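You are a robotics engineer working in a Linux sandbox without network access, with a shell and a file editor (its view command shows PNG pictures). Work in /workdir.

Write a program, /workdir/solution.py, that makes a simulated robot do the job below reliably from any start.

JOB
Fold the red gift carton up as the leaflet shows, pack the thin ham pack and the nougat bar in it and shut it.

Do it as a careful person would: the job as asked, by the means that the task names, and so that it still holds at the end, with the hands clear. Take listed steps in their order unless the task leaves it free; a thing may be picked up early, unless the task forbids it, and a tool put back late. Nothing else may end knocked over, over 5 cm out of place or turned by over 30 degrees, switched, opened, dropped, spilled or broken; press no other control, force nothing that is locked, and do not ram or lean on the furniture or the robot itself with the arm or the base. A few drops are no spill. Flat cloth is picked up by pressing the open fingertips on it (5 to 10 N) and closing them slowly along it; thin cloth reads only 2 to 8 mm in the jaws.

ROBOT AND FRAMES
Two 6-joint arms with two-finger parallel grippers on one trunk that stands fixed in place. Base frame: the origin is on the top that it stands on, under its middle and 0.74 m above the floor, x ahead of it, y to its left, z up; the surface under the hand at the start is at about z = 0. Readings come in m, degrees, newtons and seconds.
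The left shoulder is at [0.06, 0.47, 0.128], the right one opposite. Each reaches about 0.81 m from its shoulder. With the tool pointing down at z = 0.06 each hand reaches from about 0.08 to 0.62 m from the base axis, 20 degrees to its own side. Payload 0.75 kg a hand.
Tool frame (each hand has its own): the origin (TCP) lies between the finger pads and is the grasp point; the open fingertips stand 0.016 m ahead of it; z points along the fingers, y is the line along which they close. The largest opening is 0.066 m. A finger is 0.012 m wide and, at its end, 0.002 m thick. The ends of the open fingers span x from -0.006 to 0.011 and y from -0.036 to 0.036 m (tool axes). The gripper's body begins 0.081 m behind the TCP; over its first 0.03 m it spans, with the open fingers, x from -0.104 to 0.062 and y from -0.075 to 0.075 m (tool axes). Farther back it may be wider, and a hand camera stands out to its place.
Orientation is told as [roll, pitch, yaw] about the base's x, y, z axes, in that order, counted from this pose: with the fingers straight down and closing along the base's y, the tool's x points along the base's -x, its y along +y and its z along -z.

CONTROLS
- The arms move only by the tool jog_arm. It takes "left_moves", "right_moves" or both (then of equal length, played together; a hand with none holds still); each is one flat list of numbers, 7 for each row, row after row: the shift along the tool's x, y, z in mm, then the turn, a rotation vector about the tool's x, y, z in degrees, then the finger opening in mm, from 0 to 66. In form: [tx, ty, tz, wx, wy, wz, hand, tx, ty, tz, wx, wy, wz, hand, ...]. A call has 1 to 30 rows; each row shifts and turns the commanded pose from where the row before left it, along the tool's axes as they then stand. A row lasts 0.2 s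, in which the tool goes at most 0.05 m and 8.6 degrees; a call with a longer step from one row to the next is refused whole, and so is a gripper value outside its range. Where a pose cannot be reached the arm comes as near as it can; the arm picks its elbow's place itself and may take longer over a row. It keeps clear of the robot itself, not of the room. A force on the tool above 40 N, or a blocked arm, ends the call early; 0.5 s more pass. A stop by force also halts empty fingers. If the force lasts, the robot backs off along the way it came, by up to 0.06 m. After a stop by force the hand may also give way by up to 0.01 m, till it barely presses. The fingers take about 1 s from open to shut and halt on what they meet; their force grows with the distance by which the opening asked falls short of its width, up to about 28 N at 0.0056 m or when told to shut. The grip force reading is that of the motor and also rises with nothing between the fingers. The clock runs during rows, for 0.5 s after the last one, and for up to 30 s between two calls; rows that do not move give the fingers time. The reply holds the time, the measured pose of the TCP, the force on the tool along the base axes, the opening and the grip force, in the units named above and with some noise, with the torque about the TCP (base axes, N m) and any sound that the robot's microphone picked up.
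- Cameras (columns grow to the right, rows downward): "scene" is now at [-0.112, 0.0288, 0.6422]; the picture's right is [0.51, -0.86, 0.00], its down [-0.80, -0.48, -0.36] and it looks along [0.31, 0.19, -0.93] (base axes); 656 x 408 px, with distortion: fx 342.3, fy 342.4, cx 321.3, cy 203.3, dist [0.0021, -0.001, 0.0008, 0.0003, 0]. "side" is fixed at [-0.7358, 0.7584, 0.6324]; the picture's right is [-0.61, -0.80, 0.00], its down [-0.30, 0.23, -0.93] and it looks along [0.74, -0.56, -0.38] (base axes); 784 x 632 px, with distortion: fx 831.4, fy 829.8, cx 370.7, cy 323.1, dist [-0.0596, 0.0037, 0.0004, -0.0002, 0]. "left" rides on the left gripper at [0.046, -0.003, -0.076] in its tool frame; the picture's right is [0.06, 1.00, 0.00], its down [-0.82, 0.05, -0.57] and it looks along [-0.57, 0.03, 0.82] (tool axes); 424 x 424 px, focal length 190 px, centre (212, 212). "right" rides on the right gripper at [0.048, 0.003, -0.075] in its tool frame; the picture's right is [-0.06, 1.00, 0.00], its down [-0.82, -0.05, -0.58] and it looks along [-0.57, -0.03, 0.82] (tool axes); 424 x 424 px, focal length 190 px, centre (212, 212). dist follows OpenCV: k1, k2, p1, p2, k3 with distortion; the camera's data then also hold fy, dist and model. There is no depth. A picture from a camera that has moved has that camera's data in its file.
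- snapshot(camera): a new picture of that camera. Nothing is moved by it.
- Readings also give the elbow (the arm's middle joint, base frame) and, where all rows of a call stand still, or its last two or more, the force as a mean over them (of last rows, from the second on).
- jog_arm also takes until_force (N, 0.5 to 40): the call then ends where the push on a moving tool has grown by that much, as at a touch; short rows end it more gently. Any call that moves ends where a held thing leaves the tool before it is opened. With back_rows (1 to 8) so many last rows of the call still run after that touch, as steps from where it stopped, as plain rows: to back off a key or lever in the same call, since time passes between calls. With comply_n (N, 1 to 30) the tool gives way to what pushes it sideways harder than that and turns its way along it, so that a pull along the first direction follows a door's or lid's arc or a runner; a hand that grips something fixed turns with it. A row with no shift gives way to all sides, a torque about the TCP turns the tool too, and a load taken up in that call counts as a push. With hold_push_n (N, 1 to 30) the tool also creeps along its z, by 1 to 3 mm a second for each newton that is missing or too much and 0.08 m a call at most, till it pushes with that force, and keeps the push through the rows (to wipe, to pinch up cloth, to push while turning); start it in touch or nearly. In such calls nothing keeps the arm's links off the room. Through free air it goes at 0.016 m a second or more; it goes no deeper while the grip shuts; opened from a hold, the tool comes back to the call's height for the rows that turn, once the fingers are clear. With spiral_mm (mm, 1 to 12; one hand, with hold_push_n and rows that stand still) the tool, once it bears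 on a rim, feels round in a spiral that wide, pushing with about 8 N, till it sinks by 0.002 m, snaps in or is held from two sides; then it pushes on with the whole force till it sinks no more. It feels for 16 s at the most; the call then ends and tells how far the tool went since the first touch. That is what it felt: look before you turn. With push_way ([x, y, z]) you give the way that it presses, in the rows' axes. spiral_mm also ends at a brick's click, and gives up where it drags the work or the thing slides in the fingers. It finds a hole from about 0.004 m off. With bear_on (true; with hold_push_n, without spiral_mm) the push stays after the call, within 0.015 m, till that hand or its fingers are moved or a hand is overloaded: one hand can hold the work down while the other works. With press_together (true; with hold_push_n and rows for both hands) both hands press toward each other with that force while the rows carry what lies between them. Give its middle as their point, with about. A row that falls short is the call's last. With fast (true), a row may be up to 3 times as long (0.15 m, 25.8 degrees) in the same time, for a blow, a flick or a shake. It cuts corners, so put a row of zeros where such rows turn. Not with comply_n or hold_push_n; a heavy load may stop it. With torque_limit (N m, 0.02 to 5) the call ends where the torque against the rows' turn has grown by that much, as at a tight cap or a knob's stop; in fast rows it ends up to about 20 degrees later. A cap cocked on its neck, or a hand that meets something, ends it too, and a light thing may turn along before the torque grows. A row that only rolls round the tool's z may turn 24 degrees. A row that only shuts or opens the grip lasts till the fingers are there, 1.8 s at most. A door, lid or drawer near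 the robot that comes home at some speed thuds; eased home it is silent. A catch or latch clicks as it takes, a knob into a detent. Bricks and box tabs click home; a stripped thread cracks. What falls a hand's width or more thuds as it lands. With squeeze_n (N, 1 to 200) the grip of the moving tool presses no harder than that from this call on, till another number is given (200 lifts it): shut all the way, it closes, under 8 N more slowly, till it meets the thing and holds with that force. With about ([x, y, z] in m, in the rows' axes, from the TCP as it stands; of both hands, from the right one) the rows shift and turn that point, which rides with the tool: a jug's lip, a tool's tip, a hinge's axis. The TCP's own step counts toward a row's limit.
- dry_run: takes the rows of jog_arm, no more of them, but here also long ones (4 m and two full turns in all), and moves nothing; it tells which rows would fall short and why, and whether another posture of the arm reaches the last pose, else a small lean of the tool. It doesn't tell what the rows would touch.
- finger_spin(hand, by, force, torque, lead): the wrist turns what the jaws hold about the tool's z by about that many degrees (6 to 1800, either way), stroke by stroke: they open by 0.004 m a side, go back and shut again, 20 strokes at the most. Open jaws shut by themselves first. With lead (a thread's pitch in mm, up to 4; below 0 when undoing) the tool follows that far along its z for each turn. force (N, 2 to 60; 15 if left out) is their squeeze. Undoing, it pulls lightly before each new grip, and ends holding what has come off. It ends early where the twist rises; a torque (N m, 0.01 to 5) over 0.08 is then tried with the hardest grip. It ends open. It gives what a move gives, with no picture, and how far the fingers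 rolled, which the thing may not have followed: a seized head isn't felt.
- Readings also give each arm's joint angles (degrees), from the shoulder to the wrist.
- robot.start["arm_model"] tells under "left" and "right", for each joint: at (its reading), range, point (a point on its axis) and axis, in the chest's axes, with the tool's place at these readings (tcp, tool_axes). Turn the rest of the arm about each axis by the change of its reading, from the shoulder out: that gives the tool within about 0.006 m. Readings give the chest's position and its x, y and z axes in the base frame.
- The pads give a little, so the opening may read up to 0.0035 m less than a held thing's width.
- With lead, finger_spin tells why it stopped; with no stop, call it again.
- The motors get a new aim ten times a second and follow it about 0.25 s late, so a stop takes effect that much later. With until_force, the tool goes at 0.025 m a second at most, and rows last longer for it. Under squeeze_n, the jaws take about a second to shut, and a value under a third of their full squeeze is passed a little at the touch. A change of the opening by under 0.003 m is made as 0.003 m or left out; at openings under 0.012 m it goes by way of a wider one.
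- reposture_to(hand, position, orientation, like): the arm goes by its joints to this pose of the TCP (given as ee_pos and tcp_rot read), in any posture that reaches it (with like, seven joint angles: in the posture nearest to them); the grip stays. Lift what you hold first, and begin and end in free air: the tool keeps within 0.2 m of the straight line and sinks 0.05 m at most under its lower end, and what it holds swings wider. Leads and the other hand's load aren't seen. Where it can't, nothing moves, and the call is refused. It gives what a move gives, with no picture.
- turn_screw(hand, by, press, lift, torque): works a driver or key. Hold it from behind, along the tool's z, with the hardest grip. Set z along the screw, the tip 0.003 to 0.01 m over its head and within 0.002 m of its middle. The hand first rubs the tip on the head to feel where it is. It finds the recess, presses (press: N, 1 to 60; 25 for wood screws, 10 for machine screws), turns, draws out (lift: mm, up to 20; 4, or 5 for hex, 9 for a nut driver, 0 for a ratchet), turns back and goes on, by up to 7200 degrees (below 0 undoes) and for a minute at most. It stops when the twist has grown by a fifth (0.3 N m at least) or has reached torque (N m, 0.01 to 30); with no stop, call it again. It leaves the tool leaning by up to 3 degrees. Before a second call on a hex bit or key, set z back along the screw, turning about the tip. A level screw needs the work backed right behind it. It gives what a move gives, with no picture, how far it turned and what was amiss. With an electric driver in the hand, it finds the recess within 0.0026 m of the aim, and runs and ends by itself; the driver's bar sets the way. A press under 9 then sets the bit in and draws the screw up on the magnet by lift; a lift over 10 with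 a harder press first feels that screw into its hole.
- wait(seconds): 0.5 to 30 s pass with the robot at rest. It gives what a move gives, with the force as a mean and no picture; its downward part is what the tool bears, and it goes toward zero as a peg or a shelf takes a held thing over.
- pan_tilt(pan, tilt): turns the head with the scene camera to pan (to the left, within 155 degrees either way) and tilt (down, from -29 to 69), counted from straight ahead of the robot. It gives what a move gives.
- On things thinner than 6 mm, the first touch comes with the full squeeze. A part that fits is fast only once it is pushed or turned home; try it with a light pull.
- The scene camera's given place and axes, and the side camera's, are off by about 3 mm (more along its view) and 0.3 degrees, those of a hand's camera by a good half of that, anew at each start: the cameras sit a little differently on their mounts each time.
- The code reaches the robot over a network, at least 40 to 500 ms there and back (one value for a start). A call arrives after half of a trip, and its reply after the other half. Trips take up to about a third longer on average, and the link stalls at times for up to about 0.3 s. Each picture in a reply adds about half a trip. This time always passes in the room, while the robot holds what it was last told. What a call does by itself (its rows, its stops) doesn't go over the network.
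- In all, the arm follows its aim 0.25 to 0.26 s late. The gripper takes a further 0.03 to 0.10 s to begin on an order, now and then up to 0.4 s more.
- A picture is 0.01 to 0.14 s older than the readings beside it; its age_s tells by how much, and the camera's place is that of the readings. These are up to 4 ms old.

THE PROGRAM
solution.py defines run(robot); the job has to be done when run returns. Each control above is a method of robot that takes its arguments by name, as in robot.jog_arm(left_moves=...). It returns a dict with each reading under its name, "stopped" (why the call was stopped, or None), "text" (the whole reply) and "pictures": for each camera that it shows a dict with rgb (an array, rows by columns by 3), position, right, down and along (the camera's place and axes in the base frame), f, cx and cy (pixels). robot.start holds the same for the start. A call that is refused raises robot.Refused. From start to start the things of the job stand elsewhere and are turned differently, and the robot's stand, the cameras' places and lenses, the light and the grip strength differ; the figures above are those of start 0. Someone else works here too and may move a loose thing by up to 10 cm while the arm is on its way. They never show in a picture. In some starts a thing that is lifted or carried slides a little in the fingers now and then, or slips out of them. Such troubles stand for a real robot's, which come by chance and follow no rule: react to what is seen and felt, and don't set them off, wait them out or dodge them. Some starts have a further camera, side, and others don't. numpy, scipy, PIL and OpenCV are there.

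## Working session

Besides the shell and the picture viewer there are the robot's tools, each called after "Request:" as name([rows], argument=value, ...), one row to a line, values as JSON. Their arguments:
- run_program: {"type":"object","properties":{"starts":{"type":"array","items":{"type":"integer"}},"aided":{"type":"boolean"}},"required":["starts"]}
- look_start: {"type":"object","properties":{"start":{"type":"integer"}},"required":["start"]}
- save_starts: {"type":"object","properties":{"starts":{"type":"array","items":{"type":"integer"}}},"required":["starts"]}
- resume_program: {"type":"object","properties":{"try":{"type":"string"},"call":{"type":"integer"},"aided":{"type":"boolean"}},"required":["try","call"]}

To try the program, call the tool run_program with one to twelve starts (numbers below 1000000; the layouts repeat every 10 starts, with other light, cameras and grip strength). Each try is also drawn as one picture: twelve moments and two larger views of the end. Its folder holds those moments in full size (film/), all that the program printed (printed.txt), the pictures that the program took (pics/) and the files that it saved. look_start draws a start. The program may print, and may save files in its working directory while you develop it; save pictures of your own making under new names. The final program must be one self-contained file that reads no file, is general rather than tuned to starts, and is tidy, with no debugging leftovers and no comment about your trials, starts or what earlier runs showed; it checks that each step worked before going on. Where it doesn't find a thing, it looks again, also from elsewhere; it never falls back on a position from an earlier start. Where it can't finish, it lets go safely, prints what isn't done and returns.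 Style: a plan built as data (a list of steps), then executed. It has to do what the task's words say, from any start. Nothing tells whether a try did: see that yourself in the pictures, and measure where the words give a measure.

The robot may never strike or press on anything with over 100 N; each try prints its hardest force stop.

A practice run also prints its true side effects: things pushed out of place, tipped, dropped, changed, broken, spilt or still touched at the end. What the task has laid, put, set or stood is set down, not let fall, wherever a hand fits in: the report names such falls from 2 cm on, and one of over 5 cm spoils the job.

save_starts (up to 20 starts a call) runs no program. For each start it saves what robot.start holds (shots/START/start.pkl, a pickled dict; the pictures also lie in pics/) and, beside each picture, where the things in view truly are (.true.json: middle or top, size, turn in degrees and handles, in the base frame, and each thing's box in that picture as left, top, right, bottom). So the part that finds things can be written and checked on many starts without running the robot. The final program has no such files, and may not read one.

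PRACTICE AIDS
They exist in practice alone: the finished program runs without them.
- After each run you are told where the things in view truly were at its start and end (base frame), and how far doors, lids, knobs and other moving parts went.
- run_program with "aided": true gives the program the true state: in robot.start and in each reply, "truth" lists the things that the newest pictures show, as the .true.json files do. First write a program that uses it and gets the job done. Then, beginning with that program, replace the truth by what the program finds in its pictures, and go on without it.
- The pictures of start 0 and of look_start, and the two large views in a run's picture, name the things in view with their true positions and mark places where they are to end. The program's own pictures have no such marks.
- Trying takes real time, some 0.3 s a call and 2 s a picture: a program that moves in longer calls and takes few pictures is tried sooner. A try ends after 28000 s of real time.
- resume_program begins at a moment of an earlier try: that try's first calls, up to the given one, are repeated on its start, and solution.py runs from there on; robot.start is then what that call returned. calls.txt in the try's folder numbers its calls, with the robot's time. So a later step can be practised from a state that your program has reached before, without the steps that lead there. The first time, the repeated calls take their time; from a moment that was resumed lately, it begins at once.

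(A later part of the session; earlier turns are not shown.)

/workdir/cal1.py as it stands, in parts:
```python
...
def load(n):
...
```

```bash
cd /workdir && ls && cat kin.py dev.py dev2.py vis0.py dev3.py
```

```text
cal1.py
cal2.py
dev.py
dev2.py
dev3.py
e1.py
e10.py
e11.py
e12.py
e13.py
e14.py
e15.py
e2.py
e3.py
e4.py
e5.py
e6.py
e7.py
e8.py
e9.py
id1.py
kin.py
last.sh
log.txt
mk.sh
mock.py
mont.py
pics
runs
shots
solution.py
start0
v
vis0.py
import numpy as np
from scipy.spatial.transform import Rotation as Rot
def Rx(a): c,s=np.cos(a),np.sin(a); return np.array([[1,0,0],[0,c,-s],[0,s,c]])
def Ry(a): c,s=np.cos(a),np.sin(a); return np.array([[c,0,s],[0,1,0],[-s,0,c]])
def Rz(a): c,s=np.cos(a),np.sin(a); return np.array([[c,-s,0],[s,c,0],[0,0,1]])
SH={'left':np.array([60,470,128.]),'right':np.array([60,-470,128.])}
FL=np.array([[0,0,1.],[0,1,0],[-1,0,0]])
LO=np.radians([-175,-104,2,-175,-105,-175]); HI=np.radians([175,70,178,175,126,175])
def qread(h,j):
    q=np.radians([j[0],j[1],j[3],j[4],j[5],j[6]])
    return q*[-1,1,1,-1,1,-1] if h=='left' else q
def fk(h,q,full=False):
    A=Rz(q[0]); B=A@Ry(q[1]); e=SH[h]+B@[60,0,300]; C=B@Ry(q[2]-np.pi/2); w=e+C@[300,0,0]
    D=C@Rx(q[3]); E=D@Ry(q[4]); F=E@Rx(q[5]); p=w+F[:,0]*199.7; R=F@FL
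    if not full: return p,R
    return p,R,np.array([[0,0,1],A[:,1],A[:,1],C[:,0],D[:,1],E[:,0]]),np.array([SH[h],SH[h],e,w,w,w])
def jac(h,q,pt=None):
    p,R,ax,o=fk(h,q,True); pt=p if pt is None else pt
    return np.vstack([np.cross(ax,pt-o).T/1000,ax.T])
def ik(h,p,R,near=None):
    F=R@FL.T; w=p-F[:,0]*199.7-SH[h]; r=np.hypot(w[0],w[1]); d=np.hypot(r,w[2]); L1=np.hypot(60,300); a0=np.arctan2(60,300)
    c=(d*d-L1*L1-300**2)/(2*L1*300)
    if abs(c)>1: return None
    b=np.arccos(c); q1=np.arctan2(r,w[2])-np.arctan2(300*np.sin(b),L1+300*np.cos(b))-a0; q2=b+a0; q0=np.arctan2(w[1],w[0])
    M=(Rz(q0)@Ry(q1+q2-np.pi/2)).T@F; out=[]
    for s in (1,-1):
        out.append(np.array([q0,q1,q2,np.arctan2(s*M[1,0],-s*M[2,0]),s*np.arccos(np.clip(M[0,0],-1,1)),np.arctan2(s*M[0,1],s*M[0,2])]))
    return out[0] if near is None else min(out,key=lambda q:np.abs(q-near).sum())
import numpy as np, cv2, pickle, json, time, builtins
_LOG=open('log.txt','w')
def print(*a,**k): builtins.print(*a,file=_LOG,flush=True)
from scipy.spatial.transform import Rotation as Rot
np.set_printoptions(precision=1,suppress=True,linewidth=200)
R0=np.diag([-1.,1,-1])
def rpy2R(r): return Rot.from_euler('xyz',r,degrees=True).as_matrix()@R0
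def R2rpy(R): return Rot.from_matrix(R@R0).as_euler('xyz',degrees=True)
def rv(v): return Rot.from_rotvec(np.radians(np.asarray(v,float))).as_matrix()
def logR(R): return np.degrees(Rot.from_matrix(R).as_rotvec())
def unit(v): v=np.asarray(v,float); return v/np.linalg.norm(v)
def frame(z,y=None,x=None):
    z=unit(z)
    if y is not None:
        y=unit(np.asarray(y,float)-z*np.dot(y,z)); x=np.cross(y,z)
    else:
        x=unit(np.asarray(x,float)-z*np.dot(x,z)); y=np.cross(z,x)
    return np.column_stack([x,y,z])
TIP=np.array([3.0,0,16.])
SHORT={'front wall':'F','back wall':'B','lid':'lid','tuck flap':'tuck'}
for s in ('left','right'):
    for n,k in (('front ear','fe'),('back ear','be'),('outer wall','o'),('wall top','t'),('inner wall','i'),('lid wing','w')): SHORT[s+' '+n]=s[0].upper()+k
class Dev:
    "mm and degrees; poses are of the fingertip centre (TCP + TIP)"
    verb=True
    def __init__(s,robot):
        s.r=robot; s.last=robot.start; s.cmd={}; s.open={}; s.log=[]; s.T={}
        for h in ('left','right'):
            s.cmd[h]=s.meas(h); s.open[h]=66. if s.last[h+'_gripper_width']>0.06 else (0. if s.last[h+'_gripper_width']<0.01 else 1000*s.last[h+'_gripper_width'])
        s.take(robot.start)
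    def take(s,r):
        if 'left_ee_pos' in r: s.last=r
        tr=r.get('truth')
        if tr:
            if isinstance(tr,dict): tr=tr.get('things',tr)
            for t in tr: s.T[t['name'].replace('red gift carton ','')]=t
        return r
    def meas(s,h):
        R=rpy2R(s.last[h+'_tcp_rot']); return np.array(s.last[h+'_ee_pos'])*1000+R@TIP,R
    def force(s,h): return np.array(s.last[h+'_wrist_force'])
    def show(s,tag,hs=('left','right')):
        o=f"{tag} t={s.last['time_s']}"
        for h in hs:
            p,R=s.meas(h); pc,Rc=s.cmd[h]
            o+=f" | {h[0]} p{p} e{p-pc} r{logR(R@Rc.T)} F{s.force(h)} w{1000*s.last[h+'_gripper_width']:.1f}"
        if s.last.get('stopped'): o+=' STOP '+str(s.last['stopped'])
        snd=[l for l in s.last['text'].split('\n') if not l.startswith(('left_','right_','chest','head','time_s')) and 'joints allow' not in l and 'stops so far' not in l]
        print(o,*snd)
    def snap(s,*cams):
        out={}
        for c in cams:
            r=s.take(s.r.snapshot(camera=c)); out[c]=r['pictures'][c]
        return out
    def angles(s,tag='',cams=('scene',)):
        old=s.T; s.T={}
        p=s.snap(*cams)
        c=s.T.get('red gift carton')
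        print('   ',tag,'ANG',' '.join(f"{SHORT[n]}={s.T[n]['now']:.0f}" for n in SHORT if n in s.T and abs(s.T[n]['now'])>0.5),'| unseen',','.join(SHORT[n] for n in SHORT if n not in s.T) if s.verb else '','|',c and (c['centre'],c['yaw'],c['tilt']))
        s.T={**old,**s.T}
        return p
    def carton(s):
        c=s.T['red gift carton']; return np.array([c['centre'][0]*1000,c['centre'][1]*1000,0.]),rv([0,0,c['yaw']])
    def repo(s,h,p,R,**k):
        p=np.asarray(p,float)
        s.take(s.r.reposture_to(hand=h,position=list((p-R@TIP)/1000),orientation=list(R2rpy(R)),**k)); s.cmd[h]=(p,R)
    def path(s,h,way,step,turn):
        p0,Ra=s.cmd[h]; o0=s.open[h]; out=[]
        for w in way:
            p1=p0 if w[0] is None else np.asarray(w[0],float); Rb=Ra if len(w)<2 or w[1] is None else w[1]
            o1=o0 if len(w)<3 or w[2] is None else w[2]
            d=logR(Ra.T@Rb); n=max(1,int(np.ceil(max(np.linalg.norm(p1-p0)/step,np.linalg.norm(d)/turn)-1e-6)))
            if len(w)>3: n=w[3]
            for i in range(1,n+1): out.append((p0+(p1-p0)*i/n,Ra@rv(d*i/n),o0+(o1-o0)*i/n if len(w)>3 else o1))
            p0,Ra,o0=p1,Rb,o1
        return out
    def go(s,left=None,right=None,step=35,turn=8,**k):
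        P={h:s.path(h,w,step,turn) for h,w in (('left',left),('right',right)) if w}
        n=max(len(v) for v in P.values())
        for v in P.values(): v+=[v[-1]]*(n-len(v))
        for a in range(0,n,30):
            args={}
            for h,v in P.items():
                p,R=s.cmd[h]; rows=[]
                for p1,R1,o in v[a:a+30]:
                    rows+=[*(R.T@((p1-R1@TIP)-(p-R@TIP))),*logR(R.T@R1),o]; p,R=p1,R1
                args[h+'_moves']=[round(float(x),3) for x in rows]; s.cmd[h]=(p,R); s.open[h]=o
            r=s.take(s.r.jog_arm(**args,**k))
            if 'commanded pose is now the measured' in r['text']:
                for h in P: s.cmd[h]=s.meas(h)
            s.log.append(({h:s.cmd[h] for h in s.cmd},{a:b for a,b in r.items() if a not in('pictures','truth')}))
            if r['stopped']: break
        return r
def save(o,n):
    pickle.dump(o,open(n,'wb'))

def tool(az,tilt,roll=0):
    "fingers lean by tilt toward azimuth az; roll 0: camera side (+x) underneath/behind"
    return rv([0,0,az])@rv([0,-tilt,0])@R0@rv([0,0,roll])
FR=np.radians([.36,.52,.5,.13,.08,.33]); KQ=np.array([108,250,255,53,104,25.])
class Car(Dev):
    "targets in the carton frame, true poses of the fingertip"
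    DP={'left':np.array([1,7.5,2.]),'right':np.array([2,2,2.])}
    DR={'left':rv([.3,2.3,-2.7]),'right':rv([.8,.7,-1.3])}
    def __init__(s,robot):
        super().__init__(robot); s.tg={}
        if 'red gift carton' not in s.T: s.snap('scene')
        s.sync(); s.sag={h:np.radians([0,.7,.5,0,.1,0]) for h in s.cmd}; s.dir={h:np.zeros(6) for h in s.cmd}; s.qt={h:s.q(h) for h in s.cmd}
        s.F={h:np.zeros(3) for h in s.cmd}
        for h in s.cmd: s.tg[h]=s.pose(h)
    def sync(s):
        old={h:(s.c+s.Rc@p,s.Rc@R) for h,(p,R) in s.tg.items()}
        s.c,s.Rc=s.carton()
        T=s.T
        for h,(p,R) in old.items(): s.tg[h]=(s.Rc.T@(p-s.c),s.Rc.T@R)
    def q(s,h): return ik(h,np.array(s.last[h+'_ee_pos'])*1000,rpy2R(s.last[h+'_tcp_rot']),qread(h,s.last[h+'_joint angles']))
    def w(s,h,p,R): return s.c+s.Rc@np.asarray(p,float)-s.DP[h],s.DR[h].T@s.Rc@R
    def pose(s,h):
        p,R=s.meas(h); return s.Rc.T@(p+s.DP[h]-s.c),s.Rc.T@s.DR[h]@R
    def at(s,h): return s.pose(h)[0]
    def resync(s):
        "after a resume: make the commanded pose known"
        for h in s.cmd:
            p,R=s.meas(h); q=s.q(h)-s.sag[h]; p,R=fk(h,q); s.repo(h,p+R@TIP,R,like=list(s.last[h+'_joint angles']))
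    def plan(s,h,way,step,turn):
        p0,Ra=s.tg[h]; o0=s.open[h]; F0=s.F[h]; out=[]; q=s.qt[h]; dr=s.dir[h]
        for w in way:
            w=w if isinstance(w,dict) else dict(zip(('p','R','o','n','F'),w))
            p1=p0 if w.get('p') is None else np.asarray(w['p'],float); Rb=Ra if w.get('R') is None else w['R']; o1=o0 if w.get('o') is None else w['o']; F1=F0 if w.get('F') is None else np.asarray(w['F'],float)
            d=logR(Ra.T@Rb); n=w.get('n') or max(1,int(np.ceil(max(np.linalg.norm(p1-p0)/step,np.linalg.norm(d)/turn)-1e-6)))
            for i in range(1,n+1):
                pw,Rw=s.w(h,p0+(p1-p0)*i/n,Ra@rv(d*i/n)); q1=ik(h,pw-Rw@TIP,Rw,q)
                if q1 is None or (q1<LO+.03).any() or (q1>HI-.03).any() or np.abs(q1-q).max()>.7: raise RuntimeError(f'unreachable {h} {p1} {None if q1 is None else np.degrees(q1)} from {np.degrees(q)}')
                dr=np.clip(dr+(q1-q)/np.radians(.08),-1,1); q=q1
                tau=jac(h,q,pw)[:3].T@(s.Rc@(F0+(F1-F0)*i/n))
                p,R=fk(h,q-s.sag[h]+FR*dr+tau/KQ); out.append((p+R@TIP,R,o0+(o1-o0)*i/n if w.get('n') else o1,1))
            p0,Ra,o0,F0=p1,Rb,o1,F1
        s.tg[h]=(p0,Ra); s.qt[h]=q; s.dir[h]=dr; s.F[h]=F0
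        return out
    def mv(s,left=None,right=None,fix=0,tag=None,step=28,turn=6,**k):
        A={h:s.plan(h,w,step,turn) for h,w in (('left',left),('right',right)) if w}
        r=s.go(**A,**k)
        for i in range(fix):
            B={}
            for h in A:
                if np.any(s.F[h]) or np.linalg.norm(s.tg[h][0]-s.at(h))<1.0: continue
                e=s.qt[h]-s.q(h); nd=np.where(np.abs(e)>np.radians(.07),np.sign(e),s.dir[h])
                s.sag[h]=s.sag[h]-e*np.where(np.abs(e)>np.radians(.07),1,0); s.dir[h]=nd
                B[h]=s.plan(h,[{}],step,turn)
            if not B: break
            r=s.go(**B)
        if tag: s.rep(tag,list(A))
        return r
    def rep(s,tag,hs=('left','right')):
        o=f"{tag} t={s.last['time_s']}"
        for h in hs: o+=f" | {h[0]} tg{s.tg[h][0]} e{s.at(h)-s.tg[h][0]} F{s.Rc.T@s.force(h)}"+(f" w{1000*s.last[h+'_gripper_width']:.1f}" if s.open[h]>0 or s.last[h+'_gripper_width']>0.0005 else '')
        print(o,*[l for l in s.last['text'].split('\n') if not l.startswith(('left_','right_','chest','head','time_s')) and 'joints allow' not in l and 'stops so' not in l])
def low(p,R,o):
    "waypoint that puts the inner tip edge of the lower finger at p"
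    y=R[:,1]*(1 if R[2,1]<0 else -1)
    return dict(p=np.asarray(p,float)-y*o/2,R=R,o=o)
def touch(d,h,xy,R,o,z=9,fn=low):
    d.mv(**{h:[fn([*xy,z+8],R,o)]},fix=2)
    F0=None
    while True:
        d.mv(**{h:[fn([*xy,z],R,o)]})
        e=d.at(h)[2]-d.tg[h][0][2]; f=d.force(h)[2]
        if (e>2.5 and f>4) or z<-10: break
        z-=1.5
    print('touch',h,round(z+e,1),f); return z+e
import numpy as np, cv2
def project(cam,P):
    d=np.asarray(P,float)-cam['position']*1000
    z=d@cam['along']; x=d@cam['right']/z; y=d@cam['down']/z
    if 'dist' in cam:
        k1,k2,p1,p2,k3=cam['dist']; r=x*x+y*y; g=1+r*(k1+r*(k2+r*k3))
        x,y=x*g+2*p1*x*y+p2*(r+2*x*x),y*g+p1*(r+2*y*y)+2*p2*x*y
    return np.stack([cam['cx']+cam['f']*x,cam['cy']+cam.get('fy',cam['f'])*y],-1)
def rect(cam,c,yaw,res=0.5,z=3,xr=(-220,220),yr=(-120,250)):
    X,Y=np.meshgrid(np.arange(xr[0],xr[1],res),np.arange(yr[1],yr[0],-res)); a=np.radians(yaw)
    P=np.stack([c[0]+X*np.cos(a)-Y*np.sin(a),c[1]+X*np.sin(a)+Y*np.cos(a),0*X+z],-1)
    uv=project(cam,P).astype(np.float32)
    return cv2.remap(cam['rgb'],uv[...,0],uv[...,1],cv2.INTER_CUBIC)
from scipy.spatial.transform import Rotation as Rot
from scipy.optimize import least_squares
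from scipy.ndimage import map_coordinates
HALF=[(10,-96.3),(82,-96.3),(98,-94),(122,-80),(122.5,-52),(118,-47),None,(124,-45),(139,-45),None,(141,-41),(146,-41),(197,-38),(197,-10),None,(197,10),(197,38),(146,41),(141,41),None,(139,45),(124,45),None,(118,47),(122.5,52),(122,80),(98,94),(86,96),None,(85,101),(100,113),(112,128),(118,140),(118,160),(76,174),None,(70,183),(69,210),(63,223),(55,227),(0,227)]
def outline(step=4):
    P=[];N=[]
    for a,b in zip(HALF,HALF[1:]):
        if a is None or b is None: continue
        a=np.array(a,float);b=np.array(b,float);L=np.linalg.norm(b-a);n=max(1,int(L/step));t=(b-a)/L
        for i in range(n):
            p=a+(b-a)*(i+.5)/n
            for s in (1,-1): P.append([s*p[0],p[1],3.]);N.append([s*t[1],-t[0],0])
    return np.array(P),np.array(N)
def redness(rgb):
    f=cv2.GaussianBlur(rgb.astype(np.float32),(0,0),0.7)
    return (f[...,0]-f[...,1])/(f[...,0]+f[...,1]+10)
def moved(cam,x,pivot):
    D=Rot.from_rotvec(np.radians(x[3:])).as_matrix(); c=dict(cam)
    c['position']=(D@(cam['position']*1000-pivot)+pivot+x[:3])/1000
    for k in ('right','down','along'): c[k]=D@cam[k]
    return c
def fitcam(cam,c,Rc,pivot,x0=None,ranges=(25,15,8,4,3,3)):
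    P,N=outline(); P=P@Rc.T+c; N=N@Rc.T; r=redness(cam['rgb']); x=np.zeros(6) if x0 is None else x0
    H,W=r.shape
    for rg in ranges:
        cm=moved(cam,x,pivot); uv=project(cm,P); T=np.cross([0,0,1],N)
        t=project(cm,P+T)-uv; n=np.stack([t[:,1],-t[:,0]],1); n/=np.linalg.norm(n,axis=1)[:,None]; n*=np.sign(np.sum(n*(project(cm,P+N)-uv),1))[:,None]
        s=np.arange(-rg-3,rg+3.1,0.5); Q=uv[:,None]+n[:,None]*s[None,:,None]
        v=map_coordinates(r,[Q[...,1],Q[...,0]],order=1,cval=np.nan)
        a,b=v[:,:-8],v[:,8:]; g=np.where((a>0.3)&(b>0.06)&(b<0.3),a-b,0); g=np.nan_to_num(g)
        k=(g*np.exp(-(s[4:-4]/rg/1.5)**2)).argmax(1); ok=(g[np.arange(len(k)),k]>0.12)&((P-cm['position']*1000)@cm['along']>20)
        q=[]
        for i in np.where(ok)[0]:
            w=v[i,k[i]:k[i]+9]; f=np.clip((w-w[-1])/(w[0]-w[-1]),0,1); q.append(uv[i]+n[i]*(s[k[i]]+(f.sum()-.5)*.5))
        q=np.array(q)
        fun=lambda x: np.r_[np.sum((project(moved(cam,x,pivot),P[ok])-q)*n[ok],1),x[:3]/20,x[3:]/6]
        x=least_squares(fun,x,loss='cauchy',f_scale=max(0.7,rg/5)).x
    return x,np.median(np.abs(fun(x))),ok.sum(),project(moved(cam,x,pivot),P),ok,q
def see(d,h,tag='',o=None,side=1):
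    cam=d.angles_q(h) if hasattr(d,'angles_q') else d.snap(h)[h]
    p,R=d.meas(h)
    x0=d.__dict__.setdefault('x0',{}).get(h)
    if x0 is None: x0=np.r_[d.DP[h],logR(d.DR[h])]
    x,res,n,*_=fitcam(cam,d.c,d.Rc,p,x0=x0,ranges=(12,6,3,3))
    d.x0[h]=x
    pt=d.Rc.T@(p+x[:3]-d.c); Rt=d.Rc.T@rv(x[3:])@R
    w=1000*d.last[h+'_gripper_width']
    y=Rt[:,1]*(1 if Rt[2,1]<0 else -1)
    lo=pt+y*w/2; pr=d.Rc.T@(p-d.c)+y*w/2
    ang=' '.join(f"{SHORT[n]}={d.T[n]['now']:.0f}" for n in SHORT if n in d.T and abs(d.T[n]['now'])>0.5)
    print(f"  SEE {tag} low true{lo} read{pr} d{lo-pr} dr{d.Rc.T@x[3:]} F{d.Rc.T@d.force(h)} w{w:.1f} g{d.last[h+'_gripper_force']} res{res:.2f}/{n} {ang}")
    return lo,Rt
def st(d,h,tag='',cam=True):
    if cam: d.snap(h,"side")
    p,R=d.pose(h); w=1000*d.last[h+'_gripper_width']; y=R[:,1]*(1 if R[2,1]<0 else -1)
    ang=' '.join(f"{SHORT[n]}={d.T[n]['now']:.1f}" for n in SHORT if n in d.T and abs(d.T[n]['now'])>0.15)
    c=d.T['red gift carton']
    print(f"  {tag} t={d.last['time_s']} low{p+y*w/2} F{d.Rc.T@d.force(h)} w{w:.1f} {ang} c{d.Rc.T@(np.array(c['centre'])*1000-d.c)} {c['yaw']} {c['tilt']}")
```

View /workdir/start0/pics/000_scene.png

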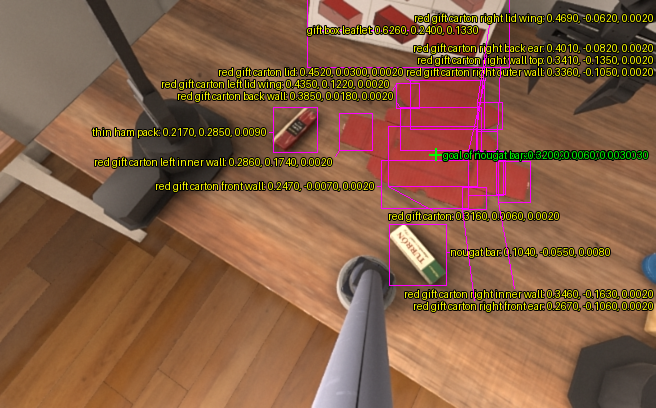

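View /workdir/start0/pics/000_side.png

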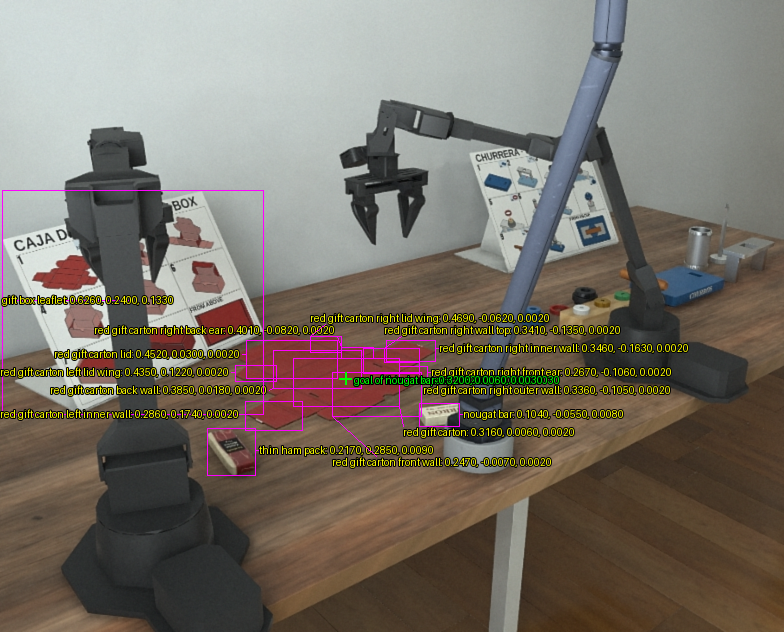

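```bash
cd /workdir && cat e15.py; cat e12.py; ls runs | tail -8; ls runs/028_start0; cat runs/028_start0/log.txt | head -20; cat cal2.py; cat mock.py; python -c "
import json
t=json.load(open('shots/0/pics/000_scene.true.json')) if 0 else None
"; ls shots/0 shots/0/*
```

```text
def run(robot):
    d=Car(robot); d.take(robot.pan_tilt(pan=0,tilt=58)); d.verb=False
    rng=np.random.default_rng(2); out=[]
    def one(h,s,az,small):
        for i in range(100):
            p0,R0_=d.tg[h]
            if small: p=p0+rng.normal(0,small,3); R=rv(rng.normal(0,small/4,3))@R0_
            else: R=tool(az+rng.uniform(-45,45),rng.uniform(0,65),rng.uniform(-110,110)); p=np.array([s*rng.uniform(110,260),rng.uniform(-110,130),rng.uniform(70,220)])
            if p[2]<60 or s*p[0]<100: continue
            st_=(dict(d.tg),dict(d.qt),dict(d.dir))
            try: d.plan(h,[dict(p=p,R=R)],28,6); ok=True
            except RuntimeError: ok=False
            d.tg,d.qt,d.dir=st_
            if ok: return [dict(p=p,R=R)]
        return [{}]
    for i in range(20):
        for small in (0,25,10,4,2):
            d.mv(left=one('left',-1,0,small),right=one('right',1,180,small))
            out.append((small,d.log[-1],dict(d.qt),dict(d.dir)))
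        if i%5==0:
            d.mv(left=[dict(n=10)],right=[dict(n=10)]); out.append((-1,d.log[-1],dict(d.qt),dict(d.dir)))
    save((out,{k:v for k,v in robot.start.items() if k not in('pictures','truth')}),'data.pkl')
def run(robot):
    d=Car(robot); d.take(robot.pan_tilt(pan=0,tilt=58)); d.verb=False
    L=tool(0,55); o=30; Y=-66; E='right front ear'
    d.mv(left=[([-60,Y,120],L,0)],right=[([135,Y,120],tool(180,10,90),o)])
    d.mv(left=[([0,Y,20],)],fix=2)
    d.mv(left=[([0,Y,7],),dict(F=[4,0,-22],n=3)],tag='press')
    def lw(p,lean=10,**k):
        R=tool(180,lean,90); y=R[:,1]*(1 if (R[0,1]>0) else -1)
        return dict(p=np.asarray(p,float)-y*o/2,R=R,o=o,**k)
    def P(a,r=40,f=0,**k):
        t=np.radians(a); g=min(2,a/8)*(f>0); return lw([81.5+r*np.cos(t),Y,2+r*np.sin(t)],F=[-f*np.cos(t)-g*np.sin(t),0,-f*np.sin(t)*.5+g*np.cos(t)],**k)
    push=8
    d.mv(right=[lw([131,Y,15])],fix=1)
    d.mv(right=[lw([131,Y,2]),dict(F=[0,0,-5],n=2)]); st(d,'right','down')
    d.mv(right=[lw([121,Y,2],F=[-push-3,0,-5],n=5)]); st(d,'right','push')
    d.mv(right=[P(3,40,push,n=1),P(20,40,push,n=2)]); st(d,'right','up')
    for a in (30,40,50,60):
        d.mv(right=[P(a,40,push-max(0,a-30)/10,n=2)]); st(d,'right',str(a))
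    d.mv(right=[P(65,30,0,n=4)]); st(d,'right','under')
    if d.T[E]['now']<20: return
    d.mv(right=[P(a,30) for a in range(60,91,10)]); st(d,'right','held 90'); 
    d.mv(right=[P(a,32) for a in range(80,10,-10)]+[lw([140,Y,15]),lw([140,Y,50])]);
    for t in (0,5,15):
        if t: d.take(robot.wait(seconds=t))
        st(d,'right','free')
    o=0
    for top,hold in ((130,0),(170,0),(170,0),(170,10),(180,30)):
        d.mv(right=[lw([140,Y,30],20),P(12,50,lean=20)])
        d.mv(right=[P(a,32,lean=20) for a in range(15,top+1,10)]+([dict(F=[0,0,-10],n=2)] if top==180 else [])); st(d,'right',f'held {top} {hold}'); d.snap('side')
        if hold: d.take(robot.wait(seconds=hold))
        d.mv(right=[dict(F=[0,0,0],n=1)]+[P(a,32,lean=20) for a in range(top,15,-15)]+[P(12,50,lean=20)])
        for t in (0,3,7,20):
            if t: d.take(robot.wait(seconds=t))
            st(d,'right','free')
023_start0
024_start0
025_start0
026_start0
027_start0
027_start10
027_start20
028_start0
calls.txt
data.pkl
film
film.png
log.txt
pics
printed.txt
solution.py
from cal1 import *
from scipy.optimize import least_squares
def grav(h,q):
    p,R,ax,o=fk(h,q,True); w=o[3]; e=o[2]; s=o[0]
    M=[(0.7,(s+e)/2,1),(0.5,(e+w)/2,2),(0.35,w-(w-e)*.15,3),(0.25,w+R[:,2]*40,4),(0.6,p-R[:,2]*105+R[:,0]*-25,5)]
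    return np.array([sum(m*9.81*np.cross((c-o[j])/1000,[0,0,-1])@ax[j] for m,c,k in M if k>=j) for j in range(6)])
def fitset(D,use,verbose=True):
    mp=np.mean([d['mp'] for d in D],0); mR=Rot.from_matrix([d['mR'] for d in D]).mean().as_matrix(); h=D[0]['h']
    for d in D:
        cam=d['cam']; R=np.column_stack([cam['right'],cam['down'],cam['along']])@mR.T; u,_,v=np.linalg.svd(R); R=u@v
        d['q2']=ik(h,cam['position']*1000-R@mp,R,d['q']); d['g']=grav(h,d['q2'])
    sig=np.r_[[3]*6,[0,1,1,3,3,0] if 'g' in use else [0]*6,[3]*3,[.5]*3 if 'm' in use else [0]*3,[2,2,0,0,0,.6] if 'b' not in use else [5,5,5,1,1,1],[0.3 if 's' in use else 0]*6,[3 if 'l' in use else 0]*4]+1e-6
    def res(u):
        x=u*sig; o=[]
        for d in D:
            q=d['q2']+np.radians(x[:6]+x[6:12]*d['g']+x[24:30]*np.tanh(d['g']/[1,.3,.3,.05,.05,.02])); p,R,ax,org=fk(h,q,True)
            p=p+x[30]*(org[2]-org[1])/300+x[31]*(org[3]-org[2])/300+x[32]*R[:,2]
            B=rv(x[21:24]); p=B@(p-c)+c+x[18:21]; R=B@R
            cp=p+R@(mp+x[12:15]); cR=R@rv(x[15:18])@mR
            dR=lg(d['cR']@cR.T); lever=cR[:,2]*cp[2]/-cR[2,2]
            o+=[*(d['cp']-cp+np.cross(np.radians(dR),lever*.7)),*(dR*3)]
        return np.r_[o,u*.5]
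    r=least_squares(res,np.zeros(len(sig)),loss='soft_l1'); x=r.x*sig; e=r.fun[:6*len(D)].reshape(-1,6)
    if verbose: print(use.ljust(5),h,'rms',np.sqrt((e**2).mean(0))/[1,1,1,3,3,3],'off',x[:6],'g',x[7:11],'mount',x[12:18],'base',x[18:24],*(('s',x[25:30]) if 's' in use else ()),*(('l',x[30:33]) if 'l' in use else ()))
    return x
if __name__=='__main__':
  for use in sys.argv[1:]:
    for h in ('left','right'):
      for n in (0,10,20):
        fitset([d for d in load(n) if d['h']==h and d['n']>130 and d['res']<.4],use)
"kinematic stand-in: python3 mock.py [start]  (checks solution.py for errors and reach)"
import sys,pickle,json,runpy,os,numpy as np
from kin import *
R0=np.diag([-1.,1,-1])
class Refused(Exception): pass
class Mock:
    Refused=Refused
    def __init__(s,n):
        s.start=pickle.load(open(f'/workdir/shots/{n}/start.pkl','rb')); T={}
        for c in ('scene','left','right','side'):
            for t in json.load(open(f'/workdir/shots/{n}/pics/000_{c}.true.json'))['things']: T[t['name']]=t
        [t.update(now=50) for t in T.values() if "now" in t]; s.start['truth']=list(T.values()); s.t=0; s.n=0
        s.q={h:qread(h,s.start[h+'_joint angles'])-np.radians([0,.7,.5,0,.1,0]) for h in SH}; s.o={h:66. for h in SH}
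    def rep(s):
        s.n+=1; r=dict(stopped=None,text='',pictures={},time_s=round(s.t,1))
        for h in SH:
            q=s.q[h]+np.radians([0,.7,.5,0,.1,0]); p,R=fk(h,q); tip=p+R[:,2]*16; p[2]+=max(0,-tip[2]); r[h+'_ee_pos']=list(p/1000); r[h+'_tcp_rot']=list(Rot.from_matrix(R@R0).as_euler('xyz',degrees=True))
            r[h+'_wrist_force']=[0,0,max(0,-tip[2])*2];r[h+'_wrist_torque']=[0,0,0];r[h+'_gripper_width']=s.o[h]/1000;r[h+'_gripper_force']=0
            r[h+'_joint angles']=list(np.insert(np.degrees(q*([-1,1,1,-1,1,-1] if h=='left' else 1)),2,0))
        return r
    def jog_arm(s,left_moves=None,right_moves=None,**k):
        for h,m in (('left',left_moves),('right',right_moves)):
            if m is None: continue
            m=np.reshape(m,(-1,7)); assert len(m)<=30
            for row in m:
                assert np.linalg.norm(row[:3])<=50 and np.linalg.norm(row[3:6])<=8.6 and 0<=row[6]<=66,(h,row)
                p,R=fk(h,s.q[h]); q=ik(h,p+R@row[:3],R@Rot.from_rotvec(np.radians(row[3:6])).as_matrix(),s.q[h])
                assert q is not None and (q>=LO).all() and (q<=HI).all(),(h,q)
                s.q[h]=q; s.o[h]=row[6]
        s.t+=.7+.2*len(left_moves or right_moves)/7; return s.rep()
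    def reposture_to(s,hand,position,orientation,like=None):
        q=ik(hand,np.array(position)*1000,Rot.from_euler('xyz',orientation,degrees=True).as_matrix()@R0,None if like is None else qread(hand,like))
        assert q is not None; s.q[hand]=q; return s.rep()
    def snapshot(s,camera): return dict(s.rep(),pictures={camera:s.start['pictures'][camera]},truth=s.start['truth'])
    def pan_tilt(s,**k): return s.rep()
    def wait(s,**k): return s.rep()
    def dry_run(s,**k): return s.rep()
if __name__=='__main__':
    os.makedirs('/tmp/mock',exist_ok=True); os.chdir('/tmp/mock')
    m=Mock(int(sys.argv[1]) if len(sys.argv)>1 else 0)
    try: runpy.run_path('/workdir/solution.py')['run'](m); print('mock ok',m.n,'calls',round(m.t),'s')
    except Exception as e:
        import traceback; tb=traceback.extract_tb(e.__traceback__); print('MOCK FAIL',[(f.name,f.line[:100]) for f in tb[1:3]],repr(e))
shots/0/start.pkl

shots/0:
pics
start.pkl

shots/0/pics:
000_left.json
000_left.png
000_left.true.json
000_right.json
000_right.png
000_right.true.json
000_scene.json
000_scene.png
000_scene.true.json
000_side.json
000_side.png
000_side.true.json
```

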